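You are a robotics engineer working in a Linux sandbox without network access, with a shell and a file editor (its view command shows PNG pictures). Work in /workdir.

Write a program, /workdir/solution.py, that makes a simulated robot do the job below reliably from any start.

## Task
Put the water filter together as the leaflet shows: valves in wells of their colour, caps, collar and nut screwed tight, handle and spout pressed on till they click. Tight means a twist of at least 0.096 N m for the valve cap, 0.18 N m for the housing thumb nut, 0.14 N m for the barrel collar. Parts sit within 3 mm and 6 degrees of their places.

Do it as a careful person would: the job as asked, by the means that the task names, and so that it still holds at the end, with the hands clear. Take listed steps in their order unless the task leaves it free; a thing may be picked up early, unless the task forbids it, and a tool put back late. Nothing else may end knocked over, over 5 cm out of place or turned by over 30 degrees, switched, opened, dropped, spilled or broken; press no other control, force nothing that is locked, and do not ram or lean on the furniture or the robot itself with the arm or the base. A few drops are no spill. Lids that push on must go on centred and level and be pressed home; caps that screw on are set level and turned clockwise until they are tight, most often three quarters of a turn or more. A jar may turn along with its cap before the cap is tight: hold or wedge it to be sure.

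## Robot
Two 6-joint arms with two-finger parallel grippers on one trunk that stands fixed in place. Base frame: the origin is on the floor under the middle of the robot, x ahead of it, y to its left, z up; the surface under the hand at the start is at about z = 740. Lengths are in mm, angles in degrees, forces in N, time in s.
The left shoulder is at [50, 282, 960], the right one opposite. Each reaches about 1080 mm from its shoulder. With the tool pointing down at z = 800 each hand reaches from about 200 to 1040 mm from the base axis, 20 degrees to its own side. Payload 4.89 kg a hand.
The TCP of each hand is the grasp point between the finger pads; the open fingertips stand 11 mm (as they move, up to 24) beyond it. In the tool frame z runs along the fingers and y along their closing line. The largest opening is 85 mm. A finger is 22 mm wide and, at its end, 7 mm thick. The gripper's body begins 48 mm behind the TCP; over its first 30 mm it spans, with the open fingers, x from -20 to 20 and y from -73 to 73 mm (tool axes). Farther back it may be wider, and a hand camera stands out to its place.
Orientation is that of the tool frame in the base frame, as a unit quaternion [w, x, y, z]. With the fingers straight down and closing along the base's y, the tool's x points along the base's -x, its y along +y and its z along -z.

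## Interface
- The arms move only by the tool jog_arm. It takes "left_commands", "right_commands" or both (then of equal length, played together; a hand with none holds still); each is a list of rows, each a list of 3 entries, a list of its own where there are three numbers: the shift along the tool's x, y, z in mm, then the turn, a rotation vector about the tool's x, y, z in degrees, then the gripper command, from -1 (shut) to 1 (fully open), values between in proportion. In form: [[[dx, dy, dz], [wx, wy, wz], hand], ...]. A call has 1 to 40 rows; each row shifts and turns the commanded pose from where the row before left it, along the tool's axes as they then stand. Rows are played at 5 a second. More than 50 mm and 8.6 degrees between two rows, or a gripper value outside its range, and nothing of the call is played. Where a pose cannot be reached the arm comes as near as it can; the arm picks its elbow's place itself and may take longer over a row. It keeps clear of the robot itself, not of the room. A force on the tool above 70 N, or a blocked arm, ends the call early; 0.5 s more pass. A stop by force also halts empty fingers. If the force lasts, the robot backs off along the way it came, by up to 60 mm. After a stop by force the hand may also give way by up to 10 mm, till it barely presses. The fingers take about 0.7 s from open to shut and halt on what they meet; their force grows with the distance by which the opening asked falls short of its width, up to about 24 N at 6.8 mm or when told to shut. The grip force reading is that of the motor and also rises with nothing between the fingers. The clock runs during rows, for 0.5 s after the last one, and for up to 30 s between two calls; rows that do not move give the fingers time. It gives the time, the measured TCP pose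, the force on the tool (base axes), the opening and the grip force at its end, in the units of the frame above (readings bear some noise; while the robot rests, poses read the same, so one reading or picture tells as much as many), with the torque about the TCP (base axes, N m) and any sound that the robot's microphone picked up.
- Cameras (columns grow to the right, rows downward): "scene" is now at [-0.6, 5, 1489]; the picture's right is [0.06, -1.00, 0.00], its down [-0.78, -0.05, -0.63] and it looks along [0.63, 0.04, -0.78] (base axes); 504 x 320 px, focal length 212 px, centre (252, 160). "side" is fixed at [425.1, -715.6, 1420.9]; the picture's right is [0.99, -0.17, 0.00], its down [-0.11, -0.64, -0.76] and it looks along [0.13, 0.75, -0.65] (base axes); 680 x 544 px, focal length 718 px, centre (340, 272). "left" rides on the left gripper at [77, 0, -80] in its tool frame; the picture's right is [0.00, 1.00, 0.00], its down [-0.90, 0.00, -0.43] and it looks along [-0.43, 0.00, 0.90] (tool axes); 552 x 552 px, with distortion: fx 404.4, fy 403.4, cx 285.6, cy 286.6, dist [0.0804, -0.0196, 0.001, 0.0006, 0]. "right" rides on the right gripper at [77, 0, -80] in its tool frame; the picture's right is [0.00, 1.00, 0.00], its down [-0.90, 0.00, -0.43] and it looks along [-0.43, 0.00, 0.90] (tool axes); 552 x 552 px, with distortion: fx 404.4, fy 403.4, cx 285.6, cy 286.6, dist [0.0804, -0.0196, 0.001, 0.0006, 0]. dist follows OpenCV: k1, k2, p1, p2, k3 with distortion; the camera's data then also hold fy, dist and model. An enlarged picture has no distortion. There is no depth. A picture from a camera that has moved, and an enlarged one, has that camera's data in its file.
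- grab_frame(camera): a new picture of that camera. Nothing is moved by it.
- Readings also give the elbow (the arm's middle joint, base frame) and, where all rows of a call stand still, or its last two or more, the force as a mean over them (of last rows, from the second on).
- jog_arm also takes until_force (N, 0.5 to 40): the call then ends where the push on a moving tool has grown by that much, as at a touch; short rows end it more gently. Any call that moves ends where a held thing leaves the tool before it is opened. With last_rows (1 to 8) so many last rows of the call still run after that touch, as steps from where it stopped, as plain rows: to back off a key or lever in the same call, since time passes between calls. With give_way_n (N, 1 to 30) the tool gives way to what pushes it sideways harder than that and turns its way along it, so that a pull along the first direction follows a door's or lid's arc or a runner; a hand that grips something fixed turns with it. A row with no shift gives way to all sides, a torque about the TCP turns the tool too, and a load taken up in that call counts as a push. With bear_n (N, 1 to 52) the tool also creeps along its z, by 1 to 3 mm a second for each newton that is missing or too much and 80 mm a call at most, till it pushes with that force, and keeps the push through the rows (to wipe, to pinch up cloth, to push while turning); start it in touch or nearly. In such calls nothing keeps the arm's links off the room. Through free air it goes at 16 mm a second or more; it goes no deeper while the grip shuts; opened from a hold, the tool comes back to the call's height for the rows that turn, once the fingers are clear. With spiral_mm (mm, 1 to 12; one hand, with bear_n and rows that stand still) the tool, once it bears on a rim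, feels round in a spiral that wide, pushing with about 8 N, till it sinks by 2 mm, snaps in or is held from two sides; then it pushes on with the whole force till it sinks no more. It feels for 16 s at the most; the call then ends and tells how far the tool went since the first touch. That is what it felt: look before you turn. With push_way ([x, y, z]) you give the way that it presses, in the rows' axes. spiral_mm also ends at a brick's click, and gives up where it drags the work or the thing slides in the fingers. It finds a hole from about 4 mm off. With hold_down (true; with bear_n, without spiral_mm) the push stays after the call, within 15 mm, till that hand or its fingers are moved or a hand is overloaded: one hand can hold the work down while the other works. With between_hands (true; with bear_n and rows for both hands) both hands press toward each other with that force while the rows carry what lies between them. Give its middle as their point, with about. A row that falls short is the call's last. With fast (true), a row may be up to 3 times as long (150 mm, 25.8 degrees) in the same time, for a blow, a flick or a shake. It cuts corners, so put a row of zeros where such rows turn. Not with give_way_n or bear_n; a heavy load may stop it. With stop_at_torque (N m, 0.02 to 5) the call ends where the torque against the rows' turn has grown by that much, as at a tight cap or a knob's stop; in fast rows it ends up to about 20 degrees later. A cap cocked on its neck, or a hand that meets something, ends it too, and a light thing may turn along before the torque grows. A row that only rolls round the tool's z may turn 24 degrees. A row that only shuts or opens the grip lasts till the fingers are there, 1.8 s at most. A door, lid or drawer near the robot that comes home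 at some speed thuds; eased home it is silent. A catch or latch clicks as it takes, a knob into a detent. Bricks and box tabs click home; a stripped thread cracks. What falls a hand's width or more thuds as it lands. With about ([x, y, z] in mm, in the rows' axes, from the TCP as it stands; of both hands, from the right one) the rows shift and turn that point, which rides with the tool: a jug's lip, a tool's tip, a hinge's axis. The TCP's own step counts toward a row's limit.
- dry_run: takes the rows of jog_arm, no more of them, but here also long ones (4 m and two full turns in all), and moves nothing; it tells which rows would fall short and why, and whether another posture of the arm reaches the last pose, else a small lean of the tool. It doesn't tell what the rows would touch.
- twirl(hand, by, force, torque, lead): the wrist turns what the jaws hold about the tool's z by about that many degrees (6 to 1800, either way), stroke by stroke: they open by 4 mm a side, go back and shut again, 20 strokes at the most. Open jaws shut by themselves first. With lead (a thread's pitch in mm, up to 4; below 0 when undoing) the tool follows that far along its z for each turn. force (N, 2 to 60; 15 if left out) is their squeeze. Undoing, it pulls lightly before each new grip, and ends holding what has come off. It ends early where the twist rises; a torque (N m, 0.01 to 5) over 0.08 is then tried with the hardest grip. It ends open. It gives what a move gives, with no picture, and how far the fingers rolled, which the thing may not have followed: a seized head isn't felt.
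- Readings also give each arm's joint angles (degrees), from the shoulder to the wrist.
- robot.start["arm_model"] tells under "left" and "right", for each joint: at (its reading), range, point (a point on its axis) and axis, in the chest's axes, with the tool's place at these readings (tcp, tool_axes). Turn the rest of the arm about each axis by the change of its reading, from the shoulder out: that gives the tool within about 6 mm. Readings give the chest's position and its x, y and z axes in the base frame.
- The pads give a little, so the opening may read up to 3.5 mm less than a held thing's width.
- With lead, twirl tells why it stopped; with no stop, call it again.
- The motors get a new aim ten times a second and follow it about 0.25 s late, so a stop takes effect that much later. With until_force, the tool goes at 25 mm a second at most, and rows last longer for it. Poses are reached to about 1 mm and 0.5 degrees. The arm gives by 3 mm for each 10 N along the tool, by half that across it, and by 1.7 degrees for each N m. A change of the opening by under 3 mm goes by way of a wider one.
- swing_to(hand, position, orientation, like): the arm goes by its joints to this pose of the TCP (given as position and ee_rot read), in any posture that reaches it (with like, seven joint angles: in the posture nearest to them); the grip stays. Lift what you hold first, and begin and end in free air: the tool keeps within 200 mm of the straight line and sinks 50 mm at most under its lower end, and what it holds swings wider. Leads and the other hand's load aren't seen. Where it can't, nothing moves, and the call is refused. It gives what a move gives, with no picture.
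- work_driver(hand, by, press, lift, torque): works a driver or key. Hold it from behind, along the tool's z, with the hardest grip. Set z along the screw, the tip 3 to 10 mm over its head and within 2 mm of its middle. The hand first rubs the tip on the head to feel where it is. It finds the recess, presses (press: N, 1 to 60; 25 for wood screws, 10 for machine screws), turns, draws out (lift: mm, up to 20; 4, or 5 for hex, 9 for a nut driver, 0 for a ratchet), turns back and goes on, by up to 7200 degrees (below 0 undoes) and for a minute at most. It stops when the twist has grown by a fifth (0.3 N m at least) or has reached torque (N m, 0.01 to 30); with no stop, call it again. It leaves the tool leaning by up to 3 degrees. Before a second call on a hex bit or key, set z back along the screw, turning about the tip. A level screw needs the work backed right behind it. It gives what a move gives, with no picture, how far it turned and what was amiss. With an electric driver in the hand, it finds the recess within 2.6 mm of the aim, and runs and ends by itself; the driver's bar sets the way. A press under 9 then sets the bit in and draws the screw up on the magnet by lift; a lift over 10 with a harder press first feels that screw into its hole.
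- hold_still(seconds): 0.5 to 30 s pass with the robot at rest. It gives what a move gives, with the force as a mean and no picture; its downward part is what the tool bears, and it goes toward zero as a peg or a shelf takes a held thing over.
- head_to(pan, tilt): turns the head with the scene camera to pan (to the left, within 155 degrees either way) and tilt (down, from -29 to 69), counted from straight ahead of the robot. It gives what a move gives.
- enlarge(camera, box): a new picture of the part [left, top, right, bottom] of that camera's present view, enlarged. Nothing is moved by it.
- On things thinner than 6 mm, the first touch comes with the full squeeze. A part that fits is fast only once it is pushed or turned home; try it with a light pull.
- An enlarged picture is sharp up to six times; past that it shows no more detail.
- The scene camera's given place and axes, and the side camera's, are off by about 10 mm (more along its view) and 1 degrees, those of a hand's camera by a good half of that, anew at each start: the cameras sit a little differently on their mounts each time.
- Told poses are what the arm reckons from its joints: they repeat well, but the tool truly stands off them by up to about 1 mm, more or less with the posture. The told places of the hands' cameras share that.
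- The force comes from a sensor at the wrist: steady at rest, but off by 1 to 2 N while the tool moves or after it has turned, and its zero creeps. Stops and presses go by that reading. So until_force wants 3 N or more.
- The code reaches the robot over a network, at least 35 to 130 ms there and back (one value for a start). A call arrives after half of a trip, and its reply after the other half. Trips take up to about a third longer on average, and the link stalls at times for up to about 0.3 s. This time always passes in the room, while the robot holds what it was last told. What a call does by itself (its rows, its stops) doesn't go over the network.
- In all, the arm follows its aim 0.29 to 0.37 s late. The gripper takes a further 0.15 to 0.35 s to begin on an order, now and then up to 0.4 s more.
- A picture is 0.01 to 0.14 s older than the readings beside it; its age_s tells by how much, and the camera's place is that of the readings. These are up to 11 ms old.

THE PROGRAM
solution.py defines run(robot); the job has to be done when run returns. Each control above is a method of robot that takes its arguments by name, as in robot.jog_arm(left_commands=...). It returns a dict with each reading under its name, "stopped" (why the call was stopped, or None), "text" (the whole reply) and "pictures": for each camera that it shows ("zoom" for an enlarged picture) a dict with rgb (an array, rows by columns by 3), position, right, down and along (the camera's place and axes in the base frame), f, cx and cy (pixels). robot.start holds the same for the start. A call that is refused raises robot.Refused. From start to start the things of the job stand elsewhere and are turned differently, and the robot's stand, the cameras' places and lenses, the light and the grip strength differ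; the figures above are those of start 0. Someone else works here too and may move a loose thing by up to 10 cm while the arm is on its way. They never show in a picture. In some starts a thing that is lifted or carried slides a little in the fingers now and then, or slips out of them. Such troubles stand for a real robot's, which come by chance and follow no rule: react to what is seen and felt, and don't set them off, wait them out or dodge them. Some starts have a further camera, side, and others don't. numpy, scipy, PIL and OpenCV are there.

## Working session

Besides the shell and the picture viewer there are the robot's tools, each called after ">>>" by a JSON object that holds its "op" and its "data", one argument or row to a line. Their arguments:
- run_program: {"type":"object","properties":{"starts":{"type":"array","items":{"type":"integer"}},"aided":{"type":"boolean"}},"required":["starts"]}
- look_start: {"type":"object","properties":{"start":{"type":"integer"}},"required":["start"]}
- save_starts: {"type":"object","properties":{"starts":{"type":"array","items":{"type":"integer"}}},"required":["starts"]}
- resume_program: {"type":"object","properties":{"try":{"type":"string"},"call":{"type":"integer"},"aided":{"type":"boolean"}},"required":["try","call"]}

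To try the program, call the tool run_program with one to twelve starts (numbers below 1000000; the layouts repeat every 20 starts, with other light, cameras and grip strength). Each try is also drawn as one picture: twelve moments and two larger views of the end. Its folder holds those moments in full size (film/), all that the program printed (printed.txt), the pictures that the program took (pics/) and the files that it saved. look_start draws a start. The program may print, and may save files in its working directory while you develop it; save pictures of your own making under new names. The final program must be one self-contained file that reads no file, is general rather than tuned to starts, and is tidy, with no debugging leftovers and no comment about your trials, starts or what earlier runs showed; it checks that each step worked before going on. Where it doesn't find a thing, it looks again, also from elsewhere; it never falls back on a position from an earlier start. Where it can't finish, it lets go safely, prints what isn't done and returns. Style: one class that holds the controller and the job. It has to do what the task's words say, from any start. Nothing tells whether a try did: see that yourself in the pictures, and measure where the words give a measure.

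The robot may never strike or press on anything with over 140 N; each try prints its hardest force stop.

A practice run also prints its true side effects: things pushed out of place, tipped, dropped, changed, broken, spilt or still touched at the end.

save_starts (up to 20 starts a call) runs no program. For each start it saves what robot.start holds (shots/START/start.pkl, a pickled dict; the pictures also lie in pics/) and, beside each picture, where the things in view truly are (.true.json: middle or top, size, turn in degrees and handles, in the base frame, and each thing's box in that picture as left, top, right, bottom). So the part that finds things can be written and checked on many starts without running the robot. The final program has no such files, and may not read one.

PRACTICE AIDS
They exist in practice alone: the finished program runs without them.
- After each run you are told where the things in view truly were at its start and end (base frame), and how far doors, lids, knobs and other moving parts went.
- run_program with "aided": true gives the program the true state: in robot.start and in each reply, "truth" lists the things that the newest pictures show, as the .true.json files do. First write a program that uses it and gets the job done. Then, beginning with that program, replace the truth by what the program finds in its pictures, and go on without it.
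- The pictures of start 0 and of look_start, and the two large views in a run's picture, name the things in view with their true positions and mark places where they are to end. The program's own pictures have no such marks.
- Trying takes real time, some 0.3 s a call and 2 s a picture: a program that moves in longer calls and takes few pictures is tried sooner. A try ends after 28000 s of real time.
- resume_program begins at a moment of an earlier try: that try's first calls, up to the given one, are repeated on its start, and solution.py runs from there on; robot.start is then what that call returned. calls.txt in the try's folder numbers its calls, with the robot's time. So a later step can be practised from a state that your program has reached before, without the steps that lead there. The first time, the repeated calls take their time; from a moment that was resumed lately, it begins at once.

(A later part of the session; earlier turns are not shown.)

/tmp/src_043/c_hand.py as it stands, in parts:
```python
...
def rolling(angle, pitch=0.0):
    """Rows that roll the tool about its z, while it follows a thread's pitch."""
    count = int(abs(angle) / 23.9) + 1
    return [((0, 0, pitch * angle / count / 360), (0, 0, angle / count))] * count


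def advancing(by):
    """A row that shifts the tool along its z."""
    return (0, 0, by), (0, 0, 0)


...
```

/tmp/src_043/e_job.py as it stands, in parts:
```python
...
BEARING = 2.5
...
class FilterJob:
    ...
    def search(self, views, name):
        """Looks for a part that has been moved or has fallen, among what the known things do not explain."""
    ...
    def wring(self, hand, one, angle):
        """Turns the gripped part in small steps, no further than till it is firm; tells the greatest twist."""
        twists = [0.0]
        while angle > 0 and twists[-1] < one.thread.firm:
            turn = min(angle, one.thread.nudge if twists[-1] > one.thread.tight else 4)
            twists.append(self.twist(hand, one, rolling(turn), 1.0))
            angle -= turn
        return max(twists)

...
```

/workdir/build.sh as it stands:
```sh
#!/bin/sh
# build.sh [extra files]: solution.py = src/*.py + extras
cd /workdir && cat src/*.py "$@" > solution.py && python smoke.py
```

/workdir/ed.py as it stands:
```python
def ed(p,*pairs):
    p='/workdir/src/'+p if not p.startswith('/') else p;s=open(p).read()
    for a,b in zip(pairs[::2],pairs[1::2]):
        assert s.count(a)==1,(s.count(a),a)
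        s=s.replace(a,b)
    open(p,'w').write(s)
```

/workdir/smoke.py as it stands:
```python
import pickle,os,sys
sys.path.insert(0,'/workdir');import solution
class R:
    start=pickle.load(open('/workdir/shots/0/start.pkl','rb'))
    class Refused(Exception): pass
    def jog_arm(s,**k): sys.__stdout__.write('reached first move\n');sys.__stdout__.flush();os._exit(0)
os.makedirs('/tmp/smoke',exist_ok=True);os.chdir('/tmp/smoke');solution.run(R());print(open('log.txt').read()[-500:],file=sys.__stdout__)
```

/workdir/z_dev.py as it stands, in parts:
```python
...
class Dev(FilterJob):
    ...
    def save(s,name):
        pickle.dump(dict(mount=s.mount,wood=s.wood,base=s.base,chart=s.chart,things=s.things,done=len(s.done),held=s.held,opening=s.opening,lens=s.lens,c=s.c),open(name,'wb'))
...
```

```bash
cd /workdir && python - <<'EOF'
for d,a,b in (('runs/043_start913409',64,250),('runs/041_start269',64,165)):
    L=[l.split() for l in open(d+'/calls.txt')];t=[float(x[1]) for x in L]
    print(d,' '.join((f'\n[{L[i][0]} {L[i][3]}]' if L[i][3]!='jog_arm' else f'{t[i]-t[i-1]:.1f}') for i in range(a,b)))
EOF
awk '/===== valve cap blue/{f=1} /===== valve cap red/{exit} f' runs/037_start249/log.txt | grep -E "twist|regrip" | sed -E 's/\[[^]]*\]//' | cut -c1-130 | tail -36
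```

```text
runs/043_start913409 
[65 enlarge] 2.8 1.5 1.8 2.5 
[70 enlarge] 1.5 1.4 0.9 0.9 1.0 0.9 2.7 1.4 2.5 
[80 grab_frame] 4.8 4.2 
[83 grab_frame] 2.0 
[85 enlarge] 3.0 2.0 1.7 3.4 
[90 enlarge] 1.5 2.0 0.9 0.9 1.0 0.9 2.0 1.3 1.3 3.0 2.2 3.3 2.2 3.3 2.1 4.2 2.2 3.3 2.1 3.6 2.1 3.6 2.1 3.1 2.2 3.3 2.3 3.5 2.1 3.3 2.2 3.3 2.1 3.6 0.9 1.0 0.9 0.9 1.0 0.9 1.0 0.9 0.9 1.0 0.9 1.0 1.8 0.9 1.9 0.9 1.0 0.9 0.9 1.0 0.9 1.0 0.9 0.9 1.0 0.9 0.9 1.0 0.9 1.0 0.9 0.9 1.0 0.9 1.0 0.9 0.9 1.0 0.9 0.9 1.0 4.2 1.0 1.7 2.6 
[170 grab_frame] 4.3 3.4 
[173 grab_frame] 2.0 
[175 enlarge] 3.1 1.3 1.7 3.2 
[180 enlarge] 3.6 3.3 
[183 grab_frame] 2.6 
[185 grab_frame] 2.6 
[187 grab_frame] 2.8 
[189 grab_frame] 2.5 3.6 
[192 grab_frame] 2.7 
[194 grab_frame] 3.0 
[196 grab_frame] 3.7 
[198 grab_frame] 14.2 6.2 2.7 1.4 2.7 2.2 
[205 grab_frame] 2.0 
[207 enlarge] 3.0 1.3 1.7 3.6 
[212 enlarge] 1.5 1.8 1.9 1.3 1.3 2.6 2.1 4.4 2.2 3.5 2.1 4.0 2.2 3.3 2.1 3.6 2.1 3.3 2.2 3.5 2.1 4.0 2.2 3.3 2.1 3.2 2.2 3.3 2.2 3.9 1.0 1.0 0.9 0.9 1.0 0.9 0.9 1.0
runs/041_start269 2.7 1.6 1.7 2.5 
[69 enlarge] 1.5 1.2 1.0 0.9 3.1 1.2 2.5 
[77 grab_frame] 4.0 4.1 
[80 grab_frame] 1.9 
[82 enlarge] 2.9 1.9 1.6 3.3 
[87 enlarge] 1.3 1.9 0.9 0.8 0.8 0.9 1.9 1.2 1.3 2.7 2.1 4.1 2.1 3.5 2.1 3.2 2.1 3.3 2.0 3.3 2.0 3.5 2.0 3.9 2.0 3.5 2.0 3.9 2.1 3.0 2.1 3.2 2.1 3.4 0.9 0.8 0.9 0.8 0.9 0.8 1.0 0.8 0.9 0.8 0.9 0.8 0.9 0.9 0.8 0.9 0.8 0.9 0.8 1.3 2.4 
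[143 grab_frame] 3.9 3.3 
[146 grab_frame] 2.0 
[148 enlarge] 2.9 1.3 1.6 3.1 
[153 enlarge] 1.4 1.6 2.0 1.3 1.2 2.3 2.0 4.1 2.0 3.3 2.1 3.8
#105 232.6 r regrip<screw 7   F [-0.8, 0.3, 0.4] T [0.02, -0.17, 0.0] w 30.4 29.0 j6 -106.0 
#106 234.8 r twist<screw 7   F [-0.6, 3.9, -1.9] T [-0.58, -0.09, 0.03] w 30.4 28.8 j6 -18.3 
#107 238.4 r regrip<screw 7   F [1.3, 0.1, 0.2] T [0.05, 0.07, 0.03] w 30.4 29.0 j6 -105.9 
#108 240.6 r twist<screw 7   F [-0.2, 3.6, -2.8] T [-0.53, -0.03, 0.03] w 30.4 28.6 j6 -18.3 
#109 244.4 r regrip<screw 7   F [0.7, 0.9, 0.3] T [-0.09, 0.06, 0.01] w 30.4 28.9 j6 -106.1 
#110 246.6 r twist<screw 7   F [-1.2, 1.8, -1.9] T [-0.28, -0.11, 0.04] w 30.4 28.9 j6 -18.2 
#111 249.9 r regrip<screw 7   F [0.2, -1.0, 0.0] T [0.16, 0.01, 0.02] w 30.4 29.0 j6 -106.2 
#112 252.2 r twist<screw 7   F [-0.8, 3.9, -1.5] T [-0.49, -0.08, 0.01] w 30.4 28.2 j6 -18.1 
#113 255.8 r regrip<screw 7   F [-0.4, 0.4, 1.2] T [-0.07, -0.02, -0.02] w 30.4 28.7 j6 -106.2 
#114 258.0 r twist<screw 7   F [-0.3, 2.5, -2.4] T [-0.41, 0.0, 0.02] w 30.4 29.0 j6 -18.6 
#115 261.6 r regrip<screw 7   F [1.0, 0.4, -0.2] T [-0.02, 0.07, 0.01] w 30.4 29.1 j6 -106.1 
#116 263.8 r twist<screw 7   F [-1.6, 2.5, -0.4] T [-0.37, -0.19, 0.02] w 30.4 29.2 j6 -34.4 
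#117 267.1 r regrip<tighten<screw 7   F [-0.6, 1.0, 0.6] T [-0.09, -0.13, -0.01] w 30.4 29.1 j6 -106.2 
#118 268.1 r twist<wring<tighten 1   F [0.3, -0.1, 0.3] T [0.02, 0.04, 0.01] w 30.4 28.9 j6 -102.2 
#119 269.1 r twist<wring<tighten 1   F [0.1, 0.6, 0.2] T [-0.11, 0.02, 0.01] w 30.4 29.5 j6 -98.2 
#120 270.1 r twist<wring<tighten 1   F [0.0, 0.3, 0.2] T [-0.03, 0.01, 0.03] w 30.4 28.9 j6 -94.2 
#121 271.1 r twist<wring<tighten 1   F [0.0, -1.1, -0.3] T [0.14, 0.01, 0.06] w 30.4 28.4 j6 -90.4 
#122 272.1 r twist<wring<tighten 1   F [0.0, 1.6, -0.4] T [-0.26, 0.0, 0.09] w 30.4 28.5 j6 -86.4 
#123 273.1 r twist<wring<tighten 1   F [0.4, -1.4, -1.0] T [0.19, 0.06, 0.1] w 30.4 29.4 j6 -82.4 
#124 274.1 r twist<wring<tighten 1   F [0.1, 0.1, 0.4] T [-0.03, 0.03, 0.12] w 30.4 28.6 j6 -81.4 
#125 275.1 r twist<wring<tighten 1   F [0.0, -0.4, 0.3] T [0.02, 0.0, 0.12] w 30.4 28.7 j6 -80.6 
#126 276.1 r twist<wring<tighten 1   F [0.3, 0.4, -0.5] T [-0.08, 0.03, 0.13] w 30.4 29.2 j6 -79.2 
#127 277.1 r twist<wring<tighten 1   F [0.5, -0.3, 0.3] T [0.04, 0.05, 0.14] w 30.4 29.1 j6 -78.5 
#128 278.0 r twist<wring<tighten 1   F [0.1, -0.5, 0.0] T [0.05, 0.0, 0.15] w 30.4 28.2 j6 -77.5 
#129 279.0 r twist<wring<tighten 1   F [-0.2, -0.4, -0.1] T [0.04, -0.03, 0.16] w 30.4 28.9 j6 -76.5 
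#130 280.0 r twist<wring<tighten 1   F [-0.4, 0.3, -0.1] T [-0.07, -0.05, 0.17] w 30.4 28.9 j6 -75.5 
#131 281.0 r twist<wring<tighten 1   F [0.3, 0.5, -0.6] T [-0.07, 0.02, 0.17] w 30.4 28.5 j6 -74.7 
#132 282.0 r twist<wring<tighten 1   F [0.1, -0.5, 0.7] T [0.05, 0.0, 0.18] w 30.4 28.9 j6 -73.3 
#133 283.0 r twist<wring<tighten 1   F [0.2, -0.7, -0.1] T [0.09, 0.03, 0.16] w 30.4 28.7 j6 -72.6 
#134 284.0 r twist<wring<tighten 1   F [0.0, 0.3, 0.1] T [-0.06, -0.02, 0.18] w 30.4 29.2 j6 -71.3 
#135 285.1 r twist<wring<tighten 1   F [-0.1, -0.4, -0.3] T [0.03, -0.02, 0.18] w 30.4 28.8 j6 -70.6 
#136 286.0 r twist<wring<tighten 1   F [0.5, -0.3, -0.1] T [0.02, 0.06, 0.19] w 30.4 28.6 j6 -69.3 
#137 287.0 r twist<wring<tighten 1   F [-0.1, 0.4, -0.2] T [-0.08, -0.04, 0.18] w 30.4 28.7 j6 -68.6 
#138 288.0 r twist<wring<tighten 1   F [0.4, -0.2, 0.0] T [0.02, 0.05, 0.19] w 30.4 29.2 j6 -67.4 
#139 289.0 r twist<wring<tighten 1   F [-1.2, 0.3, -0.1] T [-0.06, -0.17, 0.19] w 30.4 28.9 j6 -66.7 
#140 290.0 r twist<wring<tighten 1   F [0.5, 0.2, 0.6] T [-0.02, 0.05, 0.39] w 30.4 28.9 j6 -65.9 
```

```bash
cd /workdir && python - <<'EOF'
import re,glob
import numpy as np
def num(l,k): return [float(x) for x in re.search(k+r' \[(.*?)\]',l).group(1).split(',')]
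for what in ('cap blue','cap red','collar'):
  print(what,': grip, last twist, Fz, nudges above tight, base yaw change')
  out=[]
  for f in sorted(glob.glob('runs/03[167]_*/log.txt')):
    for s in open(f).read().split('=====')[1:]:
        if what not in s.split('\n')[0]: continue
        W=[l for l in s.split('\n') if 'twist<wring' in l]
        T=np.array([num(l,'T')[2] for l in W]);tight=.14 if what=='collar' else .096
        fit=[l for l in s.split('\n') if 'fit inspect' in l][-2]
        yaw=float(re.search(r'\[(.*?)\]',fit).group(1).split()[-1])
        out.append('%2.0f %.2f %4.1f %2d %4.1f'%(float(re.search(r' w \S+ (\S+)',W[-1]).group(1)),T[-1],num(W[-1],'F')[2],(T>tight).sum(),yaw))
  for i in range(0,len(out),6): print('  '+' | '.join(out[i:i+6]))
for r in ('037_start249','037_start250','037_start252'):
    s=[s for s in open(f'runs/{r}/log.txt').read().split('=====') if 'thumb nut' in s.split('\n')[0]][0]
    print(r,end='')
    for l in s.split('\n'):
        if 'regrip<tighten' in l: print('\n  ',end='')
        if 'twist<wring' in l: print(round(100*num(l,'T')[2]),end=' ')
    print()
EOF
```

```text
cap blue : grip, last twist, Fz, nudges above tight, base yaw change
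  32 0.37 -0.1 10  0.2 | 29 0.33  0.1 13 -0.0 | 32 0.55 -0.2  9 -0.1 | 22 0.31  0.8 10  0.5 | 34 0.36  0.1 11  0.1 | 31 0.46 -0.3 10  0.0
  23 0.28 -0.4 10  0.0 | 25 0.38  0.0  9 -0.0 | 42 0.30  0.5 10 -0.0 | 44 0.71 -0.1 11 -0.0 | 39 0.48  0.0  8 -0.2 | 30 0.42 -0.1  5 -0.0
  35 0.52 -0.2 16  0.2 | 24 0.36  0.1 25  0.2 | 28 0.28 -0.1 21 -0.1 | 36 0.36 -0.1 17  0.0 | 27 0.30 -0.2 17  0.1 | 42 0.37 -3.2 17 -0.8
  35 0.48  0.1 17 -0.1 | 22 0.27  0.3 16 -0.0 | 36 0.45  0.8 16 -0.1 | 39 0.36 -0.1 18 -0.2 | 27 0.41 -0.2 19 -0.4 | 34 0.29 -0.1 16 -0.1
  38 0.34  0.0 15  0.1 | 33 0.49  0.2 10 -0.1 | 39 0.48  0.6 14 -0.1 | 32 0.37  0.2 25 -0.0 | 37 0.44  0.2 18 -0.1 | 43 0.34 -0.2 14  0.0
  29 0.39  0.6 18 -0.2 | 45 0.75  0.1 18 -0.0 | 26 0.28  0.0 22  0.1 | 28 0.26  0.0 13 -0.1 | 35 0.45  0.2 16 -0.1 | 29 0.29 -0.2 15  0.0
cap red : grip, last twist, Fz, nudges above tight, base yaw change
  33 0.32  0.0 11 -0.2 | 29 0.48 -0.3 10 -0.1 | 33 0.30 -0.1 10  0.0 | 22 0.34  0.0 10 -0.2 | 34 0.50  0.0  9  0.2 | 31 0.26 -0.1 10 -0.1
  23 0.37  0.1 19  0.1 | 26 0.34  0.0  9  0.1 | 42 0.63 -0.1 10  0.1 | 45 0.38  0.6  9  0.1 | 39 0.40 -0.1 10  0.1 | 30 0.28  0.0 10  0.1
  35 0.27  0.5 17 -0.2 | 24 0.34  0.3 11 -0.5 | 28 0.34  0.0 18  0.2 | 37 0.49 -0.5 22  0.6 | 27 0.26  0.0 19 -0.2 | 42 0.37  0.6 18  0.0
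  35 0.56 -0.1 15  0.2 | 22 0.28  0.3 15  0.1 | 36 0.32 -0.3 19  0.1 | 38 0.32  0.0 17  0.1 | 26 0.41 -0.1 16 -0.2 | 34 0.28  0.0 18  0.1
  38 0.49  3.0 18 -0.2 | 33 0.44 -0.3 17  0.3 | 38 0.27  0.4 19 -0.0 | 32 0.58  0.0 18  0.2 | 37 0.49  0.3 18 -0.2 | 43 0.28  0.5 16  0.1
  28 0.46  0.0 16  0.2 | 44 0.29  0.1 14  0.0 | 26 0.29  0.2 19 -0.1 | 27 0.31  0.2 23 -0.1 | 34 0.35  2.9 18  0.1 | 28 0.29  0.0 15  0.1
collar : grip, last twist, Fz, nudges above tight, base yaw change
  32 0.76  0.1 10  0.3 | 28 0.37  0.0  9  0.0 | 32 0.88 -0.2 10  0.0 | 22 0.40 -2.9  8 -0.6 | 34 0.54  0.0  7  0.1 | 31 0.44 -0.2  9  0.2
  23 0.42  0.5 10  0.1 | 26 0.66  0.2  5  0.1 | 41 0.79 -0.4  8  0.1 | 44 0.97  0.3 10  0.2 | 39 0.47 -0.2 10  0.1 | 30 0.70  0.0 10  0.0
  34 0.69  0.5 15  0.1 | 24 0.48  0.4 16 -0.0 | 28 0.62  0.0 18  0.0 | 37 0.56 -0.1 14  0.1 | 26 0.57  0.2 13 -0.0 | 41 0.37  0.4 18  0.0
  34 0.51  0.2 19  0.1 | 20 0.46  0.3 19  0.1 | 35 0.53  0.5 14  0.1 | 39 0.48  0.3 15  0.0 | 26 0.50  0.0 18  0.2 | 34 0.48  0.0 14  0.2
  38 0.55 -0.2 16 -0.2 | 33 0.63  0.2 14  0.1 | 39 0.47  0.4 15 -0.3 | 33 0.58  0.3 18  0.2 | 37 0.45  0.0 14  0.1 | 42 0.43 -0.1 15  0.5
  29 0.50 -0.1 15  0.1 | 44 0.47  0.0 16  0.3 | 26 0.55  0.2 19  0.1 | 28 0.51  0.0 15  0.0 | 35 0.81  0.4 16 -0.1 | 29 0.37  0.2 17  0.1
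037_start249
  6 8 7 8 10 11 11 12 10 11 16 12 16 17 18 
  22 18 22 19 22 20 26 19 25 22 26 22 26 18 22 16 15 8 10 25 31 28 32 
  22 21 19 17 10 3 20 30 38 36 33 32 28 27 26 16 17 15 1 15 33 
  23 21 20 15 11 2 22 31 35 34 32 32 30 26 27 22 20 18 12 3 18 39 
  23 18 14 3 19 28 37 36 34 33 30 28 23 21 22 19 16 9 8 30 38 35 33 
  18 14 2 17 34 41 34 29 28 28 25 25 19 17 14 3 20 34 41 36 33 28 
  18 10 7 29 37 36 33 32 20 27 22 24 18 13 2 18 36 38 33 33 26 26 
  10 1 21 29 35 39 32 32 25 28 24 20 18 11 2 22 30 39 42 33 33 29 26 24 
  5 28 37 38 35 31 30 26 28 21 20 15 11 9 28 39 36 36 32 26 24 22 19 18 14 
  23 36 39 33 27 31 26 24 22 18 11 3 22 29 39 40 33 29 29 26 23 22 17 10 8 
  38 33 32 25 27 21 21 14 10 3 28 34 41 34 32 32 28 24 23 17 14 0 20 
037_start250
  4 7 7 12 8 8 10 13 10 13 13 19 13 17 15 16 
  20 19 17 26 21 26 21 26 24 21 31 29 31 29 26 31 34 38 34 38 38 41 41 43 53 49 53 56 
  40 37 33 29 28 22 13 28 39 43 52 61 63 52 56 53 45 43 37 40 35 32 27 23 19 19 28 38 
  53 43 44 43 31 34 29 25 21 13 40 53 61 61 66 
037_start252
  4 4 4 7 7 4 10 9 9 9 11 10 7 12 13 
  14 13 15 15 17 17 19 22 20 20 22 22 24 23 24 22 22 21 20 18 15 12 
  20 21 25 27 29 37 30 28 26 27 21 20 19 17 13 8 8 24 28 32 26 25 26 25 21 
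  9 3 21 30 34 31 27 28 25 21 21 17 18 8 2 21 30 33 31 27 25 26 22 
  7 10 31 33 37 27 26 26 22 22 18 16 7 5 27 33 34 27 27 24 24 19 19 
  2 16 31 33 29 29 23 22 20 20 18 12 0 17 35 33 28 29 27 23 21 17 15 
  12 28 34 32 27 28 21 22 19 18 11 4 13 33 37 25 27 27 21 20 17 12 9 
  31 34 30 30 26 25 21 18 16 7 1 23 31 34 31 29 26 16 19 11 10 1 
  30 26 24 19 15 14 6 3 28 34 34 28 26 25 17 16 9 7 8 30 
  19 15 15 6 8 29 32 32 28 28 26 19 18 15 6 -1 22 31 34 28 28 
  15 8 3 23 29 33 33 26 25 22 22 18 6 8 2 24 34 34 27 26 20 21 
  4 10 31 39 33 31 25 25 24 20 16 13 3 16 34 32 29 30 23 24 19 18 12 
  21 35 35 30 30 27 24 21 20 16 11 2 20 28 35 31 28 28 26 22 20 17 8 2 
  30 30 28 24 21 21 17 10 1 18 36 34 31 28 22 22 18 11 6 4 26 
```

```bash
cd /workdir && cat > solution.py <<'EOF'
def run(robot):
    s = robot.start
    h = min(("left", "right"), key=lambda h: s[h + "_gripper_width"])
    def look():
        r = robot.grab_frame(camera=h)
        print([(t["name"][:9], t["centre"], t["yaw"], t.get("tilt")) for t in r.get("truth", []) if "base" in t["name"] or "cap" in t["name"] and t["centre"][2] > 770])
    print(h, s[h + "_grip_force"], s[h + "_force"], s[h + "_ft_torque"])
    look()
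    total, twist, n = 0, 0, 0
    while total < 56:
        turn = 1 if twist > 0.096 else 4
        r = robot.jog_arm(**{h + "_commands": [[[0, 0, 0], [0, 0, turn], -1]]}, stop_at_torque=1.0)
        total += turn; n += 1
        twist = r[h + "_ft_torque"][2]
        print(f"{total}:{twist}/{r[h + '_force'][2]}", r["stopped"] or "", end="")
        if n % 8 == 0: look()
    look()
EOF
```

```text
(no output)
```

>>> {"op": "resume_program", "data": {
  "try": "043_start913409",
  "call": 124,
  "aided": true
}}

```text
start 913409: the program ran to its end; ended at 274 s after 17 calls; force stops 0; side effects: pump cap1 is still touched; picture: runs/044_start913409/film.png
truly, at the start (base frame, mm): filter base middle [514.0, -44.0, 801.0], turned -92.0 degrees; red valve middle [415.0, 92.0, 751.0], turned -47.0 degrees; blue valve middle [633.0, -251.0, 751.0], turned -159.0 degrees; seal middle [356.0, -160.0, 760.0], turned -67.0 degrees; seal middle [383.0, -224.0, 760.0], turned -67.0 degrees; carbon core middle [438.0, -90.0, 775.0], turned -26.0 degrees; ceramic element middle [629.0, -175.0, 775.0], turned -157.0 degrees; filter housing middle [653.0, 5.0, 782.0], turned 163.0 degrees; piston middle [448.0, 224.0, 806.0], turned -92.0 degrees; valve cap middle [363.0, 47.0, 753.0], turned 17.0 degrees; valve cap middle [432.0, 142.0, 753.0], turned 105.0 degrees; housing thumb nut middle [478.0, -298.0, 747.0], turned 165.0 degrees; barrel collar middle [364.0, 298.0, 748.0], turned 176.0 degrees; pump handle middle [619.0, -83.0, 756.0], turned -169.0 degrees; spout middle [353.0, 118.0, 771.0], turned 180.0 degrees; piston stand middle [448.0, 224.0, 752.0], turned -92.0 degrees
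truly, at the end (base frame, mm): filter base middle [513.0, -45.0, 801.0], turned -92.0 degrees; red valve middle [518.0, 68.0, 777.0], turned -29.0 degrees; blue valve middle [514.0, -51.0, 777.0], turned -92.0 degrees; seal middle [356.0, -160.0, 760.0], turned -67.0 degrees; seal middle [383.0, -224.0, 760.0], turned -67.0 degrees; carbon core middle [438.0, -90.0, 775.0], turned -26.0 degrees; ceramic element middle [629.0, -175.0, 775.0], turned -157.0 degrees; filter housing middle [653.0, 5.0, 782.0], turned 163.0 degrees; piston middle [448.0, 224.0, 806.0], turned -92.0 degrees; valve cap middle [513.0, -52.0, 780.0], turned 124.0 degrees; valve cap middle [432.0, 142.0, 753.0], turned 105.0 degrees; housing thumb nut middle [478.0, -298.0, 747.0], turned 165.0 degrees; barrel collar middle [364.0, 298.0, 748.0], turned 176.0 degrees; pump handle middle [619.0, -83.0, 756.0], turned -169.0 degrees; spout middle [353.0, 118.0, 771.0], turned 180.0 degrees; spout block middle [375.0, -50.0, 751.0], turned -90.0 degrees
left 0.1 [2.9, 1.1, -3.1] [-0.13, 0.35, 0.08]
[('filter ba', [513.0, -45.0, 801.0], -92.0, 0), ('valve cap', [513.0, -52.0, 780.0], 124.0, 0)]
4:-0.01/0.1 8:-0.01/0.0 12:-0.02/0.5 16:0.0/-0.3 20:0.01/0.5 24:0.0/0.0 28:0.0/0.3 32:-0.01/-0.4 [('filter ba', [513.0, -45.0, 801.0], -92.0, 0), ('valve cap', [513.0, -52.0, 780.0], 124.0, 0)]
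36:-0.01/0.2 40:0.0/0.7 44:0.0/0.4 48:0.0/0.3 52:-0.02/0.2 56:0.01/0.5 [('filter ba', [513.0, -45.0, 801.0], -92.0, 0), ('valve cap', [513.0, -52.0, 780.0], 124.0, 0)]
```

```bash
cd /workdir && sed -i 's/h = min(("left", "right"), key=lambda h: s\[h + "_gripper_width"\])/h = max(("left", "right"), key=lambda h: s[h + "_grip_force"])/' solution.py && grep -n "h = m" solution.py
```

```text
3:    h = max(("left", "right"), key=lambda h: s[h + "_grip_force"])
```

>>> {"op": "resume_program", "data": {
  "try": "043_start913409",
  "call": 124,
  "aided": true
}}

```text
start 913409: the program ran to its end; ended at 290 s after 34 calls; force stops 0; side effects: pump cap1 is still touched; picture: runs/045_start913409/film.png
truly, at the start (base frame, mm): filter base middle [514.0, -44.0, 801.0], turned -92.0 degrees; red valve middle [415.0, 92.0, 751.0], turned -47.0 degrees; blue valve middle [633.0, -251.0, 751.0], turned -159.0 degrees; seal middle [356.0, -160.0, 760.0], turned -67.0 degrees; seal middle [383.0, -224.0, 760.0], turned -67.0 degrees; carbon core middle [438.0, -90.0, 775.0], turned -26.0 degrees; ceramic element middle [629.0, -175.0, 775.0], turned -157.0 degrees; filter housing middle [653.0, 5.0, 782.0], turned 163.0 degrees; piston middle [448.0, 224.0, 806.0], turned -92.0 degrees; valve cap middle [363.0, 47.0, 753.0], turned 17.0 degrees; valve cap middle [432.0, 142.0, 753.0], turned 105.0 degrees; housing thumb nut middle [478.0, -298.0, 747.0], turned 165.0 degrees; barrel collar middle [364.0, 298.0, 748.0], turned 176.0 degrees; pump handle middle [619.0, -83.0, 756.0], turned -169.0 degrees; spout middle [353.0, 118.0, 771.0], turned 180.0 degrees; piston stand middle [448.0, 224.0, 752.0], turned -92.0 degrees
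truly, at the end (base frame, mm): filter base middle [516.0, -45.0, 801.0], turned -111.0 degrees; seal middle [356.0, -160.0, 760.0], turned -67.0 degrees; seal middle [383.0, -224.0, 760.0], turned -67.0 degrees; carbon core middle [438.0, -90.0, 775.0], turned -26.0 degrees; ceramic element middle [629.0, -175.0, 775.0], turned -157.0 degrees; filter housing middle [653.0, 5.0, 782.0], turned 163.0 degrees; piston middle [448.0, 224.0, 806.0], turned -92.0 degrees; valve cap middle [513.0, -52.0, 780.0], turned 68.0 degrees; valve cap middle [432.0, 142.0, 753.0], turned 105.0 degrees; housing thumb nut middle [478.0, -298.0, 747.0], turned 165.0 degrees; barrel collar middle [364.0, 298.0, 748.0], turned 176.0 degrees; pump handle middle [619.0, -83.0, 756.0], turned -169.0 degrees; spout middle [353.0, 118.0, 771.0], turned 180.0 degrees; spout block middle [375.0, -50.0, 751.0], turned -90.0 degrees; seal rest middle [369.0, -192.0, 753.0], turned -67.0 degrees; piston stand middle [448.0, 224.0, 752.0], turned -92.0 degrees
right 29.7 [-0.8, -0.9, 0.4] [-0.01, 0.03, 0.03]
[('filter ba', [513.0, -45.0, 801.0], -92.0, 0), ('valve cap', [513.0, -52.0, 780.0], 124.0, 0)]
4:0.03/0.0 8:0.01/0.0 12:0.02/0.0 16:0.06/0.1 20:0.08/0.3 24:0.1/0.2 25:0.12/0.1 26:0.11/-0.3 [('filter ba', [513.0, -45.0, 801.0], -92.0, 0), ('valve cap', [513.0, -52.0, 780.0], 98.0, 0)]
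27:0.13/0.0 28:0.12/0.1 29:0.15/-0.1 30:0.13/0.2 31:0.15/-0.1 32:0.17/-0.1 33:0.16/-0.4 34:0.12/-3.3 [('filter ba', [513.0, -45.0, 801.0], -92.0, 0), ('valve cap', [513.0, -52.0, 780.0], 90.0, 0)]
35:0.12/-3.3 36:0.13/-3.5 37:0.12/-3.7 38:0.11/-3.2 39:0.09/-4.1 43:0.18/-1.1 44:0.13/-2.7 45:0.09/-3.8 [('filter ba', [514.0, -45.0, 801.0], -101.0, 0), ('valve cap', [513.0, -52.0, 780.0], 79.0, 0)]
49:0.12/-3.1 50:0.12/-3.3 51:0.11/-3.1 52:0.08/-3.5 56:0.12/-3.9 [('filter ba', [516.0, -45.0, 801.0], -111.0, 0), ('valve cap', [513.0, -52.0, 780.0], 68.0, 0)]
```

```bash
cd /workdir && cp /tmp/solution_043.py solution.py && python - <<'EOF'
import re,glob
import numpy as np
def num(l,k): return [float(x) for x in re.search(k+r' \[(.*?)\]',l).group(1).split(',')]
for what in ('cap','collar','nut'):
  A=[];ex=[];R=[]
  for f in sorted(glob.glob('runs/03[167]_*/log.txt')):
    for s in open(f).read().split('=====')[1:]:
        if what not in s.split('\n')[0]: continue
        R+=[num(l,'F')[2] for l in s.split('\n') if 'regrip<' in l]
        for st in s.split('regrip<tighten')[1:]:
            W=[l for l in st.split('\n') if 'twist<wring' in l]
            F=np.array([num(l,'F')[2] for l in W]);A+=list(F)
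            if len(F) and np.abs(F).max()>2: ex.append(f[14:17]+' '+' '.join('%.0f'%x for x in F))
  A=np.array(A);print(what,len(A),np.percentile(A,[0,1,5,25,50,75,95,99,100]).round(1),'regrip',np.percentile(R,[0,1,5,50,95,99,100]).round(1),len(ex))
  print('\n'.join('   '+e for e in ex[:9]))
EOF
awk '/===== valve cap blue/{f=1} /===== valve cap red/{exit} f' $(ls -d runs/036_*|sed -n 6p)/log.txt | grep -E "wring" | cut -c1-140 | tail -12
```

```text
cap 1499 [-3.7 -3.3 -0.6 -0.2  0.1  0.3  0.8  2.7  3.3] regrip [-1.5 -0.7 -0.3  0.2  1.1  1.9  3.9] 7
   221 3 3 0 0 0 0 0 0 0 -0 0 -0 0 0 -0 0 0 0 0
   235 -0 -0 -0 -0 1 -0 0 0 0 -3 -3 -4 -3 -4 -3 -3 -4 -3 -3 -3 -3 -3 -3 -3 -3 -3
   340 3 3 0 -0 -0 -0 1 0 1 0 -0 -0 0 -0 0 0 0 0 0 -0 -0 0
   241 -1 0 0 -0 0 -1 0 -4 -3 -3 -3 -4 -4 -3 -3 -4 -3 -3 -2 -3 -3 -4 -3 -4 -4 -4 -3
   241 3
   242 2 3 -0 0 0 0 0 0 0 -0 -0 -0 0 -0 0 -0 -0 -0 0 -0 0 -0
   257 -0 0 2 3 3 3 3 3 2 3 3 3 3 3 3 2 2 3 2 2 2 2 3 3
collar 695 [-3.9 -1.1 -0.5 -0.2  0.   0.2  0.7  1.5  3.5] regrip [-13.4  -4.3  -1.9   0.    2.6   4.5  13.6] 5
   223 1 0 0 -0 0 -0 0 2 -0 0 0 -4 -3 -3
   231 0 -0 0 -0 0 -0 0 -0 0 -0 -2 -4 -0 -0 -1 0 -0 -0 -0 1 -0 0
   232 3 0 0 -0 -0 0 0 -0 0 0 0 -0 0 -0 0 0 -0 0 -0 0 0 0 0
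   340 3 -1 0 1 1 4 -0 1 0 -1 1 -0 2 1 2 1 -0 1 1 2 0
   248 3 -0 0 -1 0 0 -0 0 -0 0 -0 -0 0 -0 0 -0 -0 0 0 0 -0
nut 6962 [-3.2 -0.9 -0.5 -0.2  0.1  0.4  1.2  2.9  4.9] regrip [-2.7 -1.2 -0.6  0.3  2.2  3.2  8.4] 41
   220 2 3 3 3 2 -1 0 -1 1 -0 1 -0 0 -1 1
   220 3 2 0 0 0 -1 1 -0 -1 1 0 0 -0 0 1 -0 1 -1 1 0 1 -0 -0 0
   220 1 0 1 -0 0 -0 0 0 0 0 0 -0 -1 1 -1 2 0 1 1 -0 0 -1 0 0 0
   221 0 2 3 2 3 3 3 2 4 0 -0 -1 0 -0 -0 0 1 0 -0 0 0 -0 0 -0
   221 3 3 2 3 3 3 3 3 0 0 -1 1 0 1 0 -0 0 0 -0 -0 1 -0 -1 0
   224 4 2 3 2 3 3 0 -0 0 0 -0 0 1 1 0 1 -0 -0 -0 -0 1 0 0
   224 -1 1 0 0 -0 0 -0 -0 0 0 -0 0 0 2 -0 1 -0 1 -0 0 -0 1 -1
   225 3 2 3 3 3 3 3 3 3 3 3 3 3 3 3 3 3 3 5 2 3 3 3 -0 0
   227 3 3 3 3 3 3 2 3 4 1 1 1 1 2 0 0 1 0 -0 -1 0 1 0
#140 271.8 l twist<wring<tighten 1 [-0.29  0.42 59.5 ]  F [-0.5, 0.1, -3.0] T [-0.05, -0.06, 0.15] w 29.9 41.7 j6 117.5 
#141 272.7 l twist<wring<tighten 1 [-0.29  0.42 59.5 ]  F [-0.3, -0.3, -3.3] T [0.01, 0.01, 0.18] w 29.9 41.7 j6 116.6 
#142 273.6 l twist<wring<tighten 1 [-0.29  0.42 59.5 ]  F [0.0, 0.5, -3.6] T [-0.08, 0.06, 0.18] w 29.9 41.9 j6 115.6 
#143 274.4 l twist<wring<tighten 1 [-0.29  0.42 59.5 ]  F [-1.0, -0.6, -3.4] T [0.06, -0.12, 0.17] w 29.9 41.5 j6 114.5 
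#144 275.3 l twist<wring<tighten 1 [-0.29  0.42 59.5 ]  F [-0.1, -0.3, -3.0] T [0.02, 0.04, 0.18] w 29.9 42.0 j6 113.6 
#145 276.2 l twist<wring<tighten 1 [-0.29  0.42 59.5 ]  F [-0.6, 0.0, -3.3] T [-0.02, -0.04, 0.18] w 29.9 42.3 j6 112.4 
#146 277.1 l twist<wring<tighten 1 [-0.19  0.42 59.5 ]  F [-0.7, -0.3, -3.2] T [0.03, -0.07, 0.19] w 29.9 42.1 j6 111.7 
#147 278.0 l twist<wring<tighten 1 [-0.19  0.42 59.4 ]  F [-0.3, -0.7, -3.3] T [0.08, 0.01, 0.19] w 29.9 42.1 j6 110.8 
#148 278.9 l twist<wring<tighten 1 [-0.19  0.42 59.4 ]  F [-0.8, 0.4, -3.0] T [-0.08, -0.08, 0.18] w 29.9 42.0 j6 109.8 
#149 279.8 l twist<wring<tighten 1 [-0.19  0.42 59.4 ]  F [-0.2, -0.6, -3.3] T [0.06, 0.02, 0.18] w 29.9 41.3 j6 108.5 
#150 280.7 l twist<wring<tighten 1 [-0.19  0.32 59.4 ]  F [0.1, -0.3, -3.4] T [0.01, 0.06, 0.24] w 29.9 42.2 j6 107.7 
#151 281.6 l twist<wring<tighten 1 [-0.39  0.32 59.4 ]  F [-1.1, -0.2, -3.2] T [0.05, -0.1, 0.37] w 29.9 41.9 j6 106.9 
```

```bash
cd /workdir && cat > solution.py <<'EOF'
def run(robot):
    s = robot.start
    h = max(("left", "right"), key=lambda h: s[h + "_grip_force"])
    def look():
        r = robot.grab_frame(camera=h)
        print([t["yaw"] for t in r.get("truth", []) if "base" in t["name"] or "cap" in t["name"] and t["centre"][2] > 770])
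    def go(turn, dz):
        r = robot.jog_arm(**{h + "_commands": [[[0, 0, dz], [0, 0, turn], -1]]})
        print(f"{r[h + '_ft_torque'][2]}/{r[h + '_force'][2]}", r["stopped"] or "", end="")
    for turn in [4] * 6 + [1] * 26: go(turn, turn * 2 / 360)
    look()
    go(0, 1.25)
    for _ in range(8): go(1, 0)
    look()
    go(-1, 0)
    for _ in range(4): go(0, -2)
    print(robot.hold_still(seconds=1)[h + "_force"])
EOF
```

```text
(no output)
```

>>> {"op": "resume_program", "data": {
  "try": "043_start913409",
  "call": 124,
  "aided": true
}}

```text
start 913409: the program ran to its end; ended at 310 s after 49 calls; force stops 0; side effects: pump cap1 is still touched; picture: runs/046_start913409/film.png
truly, at the start (base frame, mm): filter base middle [514.0, -44.0, 801.0], turned -92.0 degrees; red valve middle [415.0, 92.0, 751.0], turned -47.0 degrees; blue valve middle [633.0, -251.0, 751.0], turned -159.0 degrees; seal middle [356.0, -160.0, 760.0], turned -67.0 degrees; seal middle [383.0, -224.0, 760.0], turned -67.0 degrees; carbon core middle [438.0, -90.0, 775.0], turned -26.0 degrees; ceramic element middle [629.0, -175.0, 775.0], turned -157.0 degrees; filter housing middle [653.0, 5.0, 782.0], turned 163.0 degrees; piston middle [448.0, 224.0, 806.0], turned -92.0 degrees; valve cap middle [363.0, 47.0, 753.0], turned 17.0 degrees; valve cap middle [432.0, 142.0, 753.0], turned 105.0 degrees; housing thumb nut middle [478.0, -298.0, 747.0], turned 165.0 degrees; barrel collar middle [364.0, 298.0, 748.0], turned 176.0 degrees; pump handle middle [619.0, -83.0, 756.0], turned -169.0 degrees; spout middle [353.0, 118.0, 771.0], turned 180.0 degrees; piston stand middle [448.0, 224.0, 752.0], turned -92.0 degrees
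truly, at the end (base frame, mm): filter base middle [515.0, -44.0, 810.0], turned -102.0 degrees; seal middle [356.0, -160.0, 760.0], turned -67.0 degrees; seal middle [383.0, -224.0, 760.0], turned -67.0 degrees; carbon core middle [438.0, -90.0, 775.0], turned -26.0 degrees; ceramic element middle [629.0, -175.0, 775.0], turned -157.0 degrees; filter housing middle [653.0, 5.0, 782.0], turned 163.0 degrees; piston middle [448.0, 224.0, 806.0], turned -92.0 degrees; valve cap middle [514.0, -51.0, 788.0], turned 75.0 degrees; valve cap middle [432.0, 142.0, 753.0], turned 105.0 degrees; housing thumb nut middle [478.0, -298.0, 747.0], turned 165.0 degrees; barrel collar middle [364.0, 298.0, 748.0], turned 176.0 degrees; pump handle middle [619.0, -83.0, 756.0], turned -169.0 degrees; spout middle [353.0, 118.0, 771.0], turned 180.0 degrees; spout block middle [375.0, -50.0, 751.0], turned -90.0 degrees; seal rest middle [369.0, -192.0, 753.0], turned -67.0 degrees; piston stand middle [448.0, 224.0, 752.0], turned -92.0 degrees
0.03/0.5 0.03/0.2 0.03/0.1 0.06/0.0 0.1/0.4 0.11/0.4 0.13/0.4 0.13/0.3 0.15/0.1 0.15/0.3 0.15/0.4 0.16/0.5 0.16/0.4 0.18/0.2 0.18/0.1 0.14/-2.9 0.13/-3.5 0.1/-0.3 0.16/-3.7 0.1/-3.4 0.2/0.3 0.12/-4.0 0.21/-0.7 0.14/-2.4 0.19/-1.3 0.17/-2.8 0.2/-0.9 0.13/-2.6 0.14/-1.0 0.11/-2.9 0.19/-1.4 0.23/-2.1 [-102.0, 74.0]
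0.21/0.0 0.47/0.5 0.43/0.5 0.44/1.1 0.45/3.2 0.45/3.4 0.43/0.9 0.42/0.7 0.39/0.3 [-102.0, 74.0]
0.06/0.3 0.05/-2.9 0.01/-7.9 0.01/-10.7 0.0/-9.8 [-0.3, 1.4, -11.1]
```

```bash
cd /workdir && cat > solution.py <<'EOF'
def run(robot):
    s = robot.start
    h = max(("left", "right"), key=lambda h: s[h + "_grip_force"])
    def look():
        r = robot.grab_frame(camera=h)
        print([(t["yaw"], t["centre"][2], t.get("tilt")) for t in r.get("truth", []) if "base" in t["name"] or "cap" in t["name"] and t["centre"][2] > 770])
    def go(turn, dz):
        r = robot.jog_arm(**{h + "_commands": [[[0, 0, dz], [0, 0, turn], -1]]})
        print(f"{r[h + '_ft_torque'][2]}/{r[h + '_force'][2]}/{r[h + '_position'][2]}", r["stopped"] or "", end="")
    print(s[h + "_position"])
    go(0, 1.25)
    for turn in [4] * 6 + [1] * 10: go(turn, 0)
    look()
    for turn in [1] * 10: go(turn, 0)
    look()
    for turn in [1] * 14: go(turn, 0)
    look()
EOF
```

```text
(no output)
```

>>> {"op": "resume_program", "data": {
  "try": "043_start913409",
  "call": 124,
  "aided": true
}}

```text
start 913409: the program ran to its end; ended at 299 s after 44 calls; force stops 0; side effects: pump cap1 is still touched; picture: runs/047_start913409/film.png
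truly, at the start (base frame, mm): filter base middle [514.0, -44.0, 801.0], turned -92.0 degrees; red valve middle [415.0, 92.0, 751.0], turned -47.0 degrees; blue valve middle [633.0, -251.0, 751.0], turned -159.0 degrees; seal middle [356.0, -160.0, 760.0], turned -67.0 degrees; seal middle [383.0, -224.0, 760.0], turned -67.0 degrees; carbon core middle [438.0, -90.0, 775.0], turned -26.0 degrees; ceramic element middle [629.0, -175.0, 775.0], turned -157.0 degrees; filter housing middle [653.0, 5.0, 782.0], turned 163.0 degrees; piston middle [448.0, 224.0, 806.0], turned -92.0 degrees; valve cap middle [363.0, 47.0, 753.0], turned 17.0 degrees; valve cap middle [432.0, 142.0, 753.0], turned 105.0 degrees; housing thumb nut middle [478.0, -298.0, 747.0], turned 165.0 degrees; barrel collar middle [364.0, 298.0, 748.0], turned 176.0 degrees; pump handle middle [619.0, -83.0, 756.0], turned -169.0 degrees; spout middle [353.0, 118.0, 771.0], turned 180.0 degrees; piston stand middle [448.0, 224.0, 752.0], turned -92.0 degrees
truly, at the end (base frame, mm): filter base middle [513.0, -45.0, 801.0], turned -92.0 degrees; seal middle [356.0, -160.0, 760.0], turned -67.0 degrees; seal middle [383.0, -224.0, 760.0], turned -67.0 degrees; carbon core middle [438.0, -90.0, 775.0], turned -26.0 degrees; ceramic element middle [629.0, -175.0, 775.0], turned -157.0 degrees; filter housing middle [653.0, 5.0, 782.0], turned 163.0 degrees; piston middle [448.0, 224.0, 806.0], turned -92.0 degrees; valve cap middle [513.0, -52.0, 780.0], turned 84.0 degrees; valve cap middle [432.0, 142.0, 753.0], turned 105.0 degrees; housing thumb nut middle [478.0, -298.0, 747.0], turned 165.0 degrees; barrel collar middle [364.0, 298.0, 748.0], turned 176.0 degrees; pump handle middle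 [619.0, -83.0, 756.0], turned -169.0 degrees; spout middle [353.0, 118.0, 771.0], turned 180.0 degrees; spout block middle [375.0, -50.0, 751.0], turned -90.0 degrees; seal rest middle [369.0, -192.0, 753.0], turned -67.0 degrees; piston stand middle [448.0, 224.0, 752.0], turned -92.0 degrees
[512.4, -51.2, 800.2]
0.03/2.9/800.2 0.04/2.8/800.2 0.02/2.6/800.2 0.03/2.7/800.1 0.07/2.9/800.1 0.08/3.2/800.1 0.11/3.1/800.1 0.13/2.8/800.1 0.14/2.8/800.1 0.14/3.1/800.1 0.15/2.7/800.1 0.16/3.1/800.1 0.16/3.1/800.0 0.17/3.2/800.0 0.18/3.0/800.0 0.18/3.1/800.0 0.18/3.2/800.0 [(-92.0, 801.0, 0), (91.0, 780.0, 0)]
0.2/3.1/800.0 0.19/3.1/800.0 0.2/3.1/800.0 0.19/3.3/800.0 0.18/2.9/800.0 0.2/3.2/800.0 0.52/3.3/800.0 0.51/3.4/800.0 0.48/3.4/800.0 0.46/2.8/799.9 [(-92.0, 801.0, 0), (84.0, 780.0, 0)]
0.43/2.8/799.9 0.42/3.2/799.7 0.39/3.7/799.6 0.4/0.8/799.6 0.39/0.3/799.6 0.36/0.5/799.6 0.34/0.6/799.6 0.33/0.9/799.6 0.31/0.6/799.6 0.3/0.6/799.6 0.26/0.9/799.6 0.23/0.4/799.7 0.27/0.7/799.7 0.32/0.7/799.7 [(-92.0, 801.0, 0), (84.0, 780.0, 0)]
```

```bash
cd /workdir && python - <<'EOF'
from ed import ed
ed('e_job.py',
'''        """Turns the gripped part in small steps, no further than till it is firm; tells the greatest twist."""
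        twists = [0.0]
''','''        """Turns the gripped part in small steps, no further than till it is firm; tells the greatest twist.

        The hand bears down a little, and anew whenever it feels a pull, so that the base does not turn along.
        """
        twists, bear = [0.0], True
''',
'''            twists.append(self.twist(hand, one, rolling(turn), 1.0))
            angle -= turn
''','''            twists.append(self.twist(hand, one, [advancing(BEARING / 2)] * bear + rolling(turn), 1.0))
            angle, bear = angle - turn, bool(self.now[f"{hand}_force"][2] < -1.5)
''')
EOF
./build.sh; python - <<'EOF'
import glob
d='runs/043_start274'
L=[l.split() for l in open(d+'/calls.txt')];t=[float(x[1]) for x in L]
P=sorted((f.split('/')[-1][:-4] for f in glob.glob(d+'/pics/*.png') if '/000_' not in f),key=lambda n:int(n.split('_')[0]))
it=iter(P);name={i:next(it) for i in range(len(L)) if L[i][3] in('grab_frame','enlarge')}
print(' '.join((f'\n[{L[i][0]} {name[i]}]' if i in name else f'{t[i]-t[i-1]:.1f}') for i in range(215,370)))
EOF
```

```text
reached first move
1.0 1.1 1.1 1.0 1.0 1.1 1.1 1.1 1.1 1.0 1.1 1.0 1.1 1.4 2.7 
[231 269_left] 5.6 3.2 
[234 272_right] 2.1 
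[236 274_zoom] 2.8 2.1 1.9 3.6 
[241 279_zoom] 1.6 1.5 1.0 1.1 2.2 4.3 1.6 2.5 
[250 289_right] 2.7 
[252 291_right] 1.9 
[254 293_zoom] 3.6 1.7 1.8 3.9 
[259 299_zoom] 1.7 1.4 6.4 1.4 2.4 
[265 305_right] 3.0 
[267 307_right] 2.0 
[269 309_zoom] 3.5 2.2 1.8 4.5 
[274 315_zoom] 1.6 2.5 5.8 1.4 2.5 
[280 321_right] 3.0 
[282 323_right] 2.1 
[284 325_zoom] 2.8 2.1 2.0 4.1 
[289 331_zoom] 1.7 1.2 1.2 1.0 2.5 1.0 1.0 1.1 1.1 1.8 1.7 17.5 
[302 345_zoom] 1.8 17.1 
[305 348_zoom] 1.8 17.0 
[308 352_zoom] 1.7 1.9 2.3 4.1 2.8 
[314 358_left] 2.7 
[316 360_left] 2.7 
[318 362_left] 2.9 
[320 364_left] 2.6 3.0 
[323 367_right] 2.7 
[325 369_right] 2.7 
[327 371_right] 2.9 
[329 374_right] 11.2 
[331 376_zoom] 2.5 
[333 378_zoom] 2.4 
[335 380_zoom] 2.5 
[337 382_zoom] 4.5 
[339 384_right] 1.7 
[341 386_zoom] 3.8 2.2 1.9 4.7 
[346 392_zoom] 1.7 4.9 1.0 2.3 2.4 1.5 2.2 
[354 400_right] 3.4 
[356 402_right] 2.1 
[358 404_zoom] 2.7 1.5 1.8 4.7 
[363 409_zoom] 1.7 1.5 1.0 1.1 1.0 1.1 2.2
```

```bash
cd /workdir && python -c "
from PIL import Image, ImageDraw
names='279_zoom 325_zoom 331_zoom 345_zoom 352_zoom 376_zoom 378_zoom 386_zoom 392_zoom 400_right'.split()
s=Image.new('RGB',(1600,640))
for i,n in enumerate(names):
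    m=Image.open(f'runs/043_start274/pics/{n}.png').resize((320,320)); ImageDraw.Draw(m).text((4,4),n,fill='red'); s.paste(m,(320*(i%5),320*(i//5)))
s.save('/tmp/sp.png')"
```

```text
(no output)
```

View /tmp/sp.png

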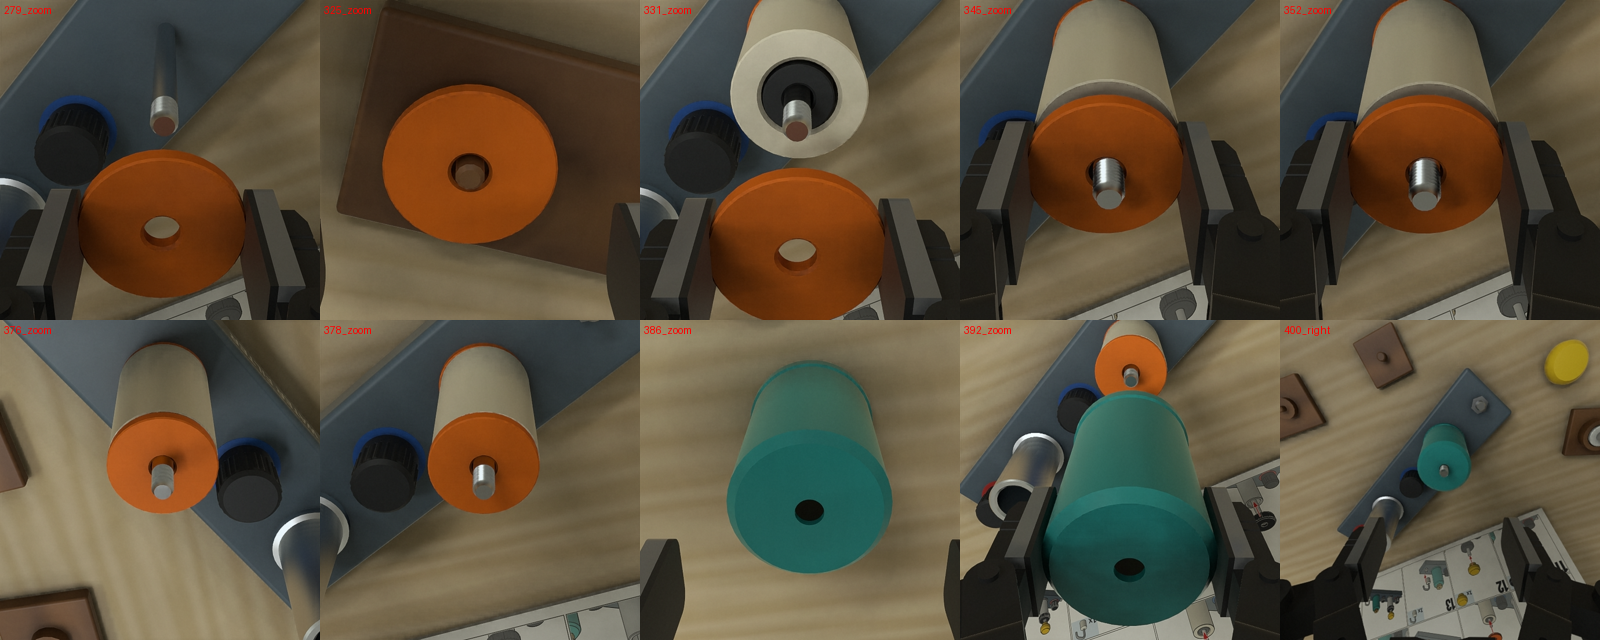

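```bash
cd /workdir && cp -r src /tmp/src_048 && ./build.sh z_dev.py
```

```text
reached first move
```

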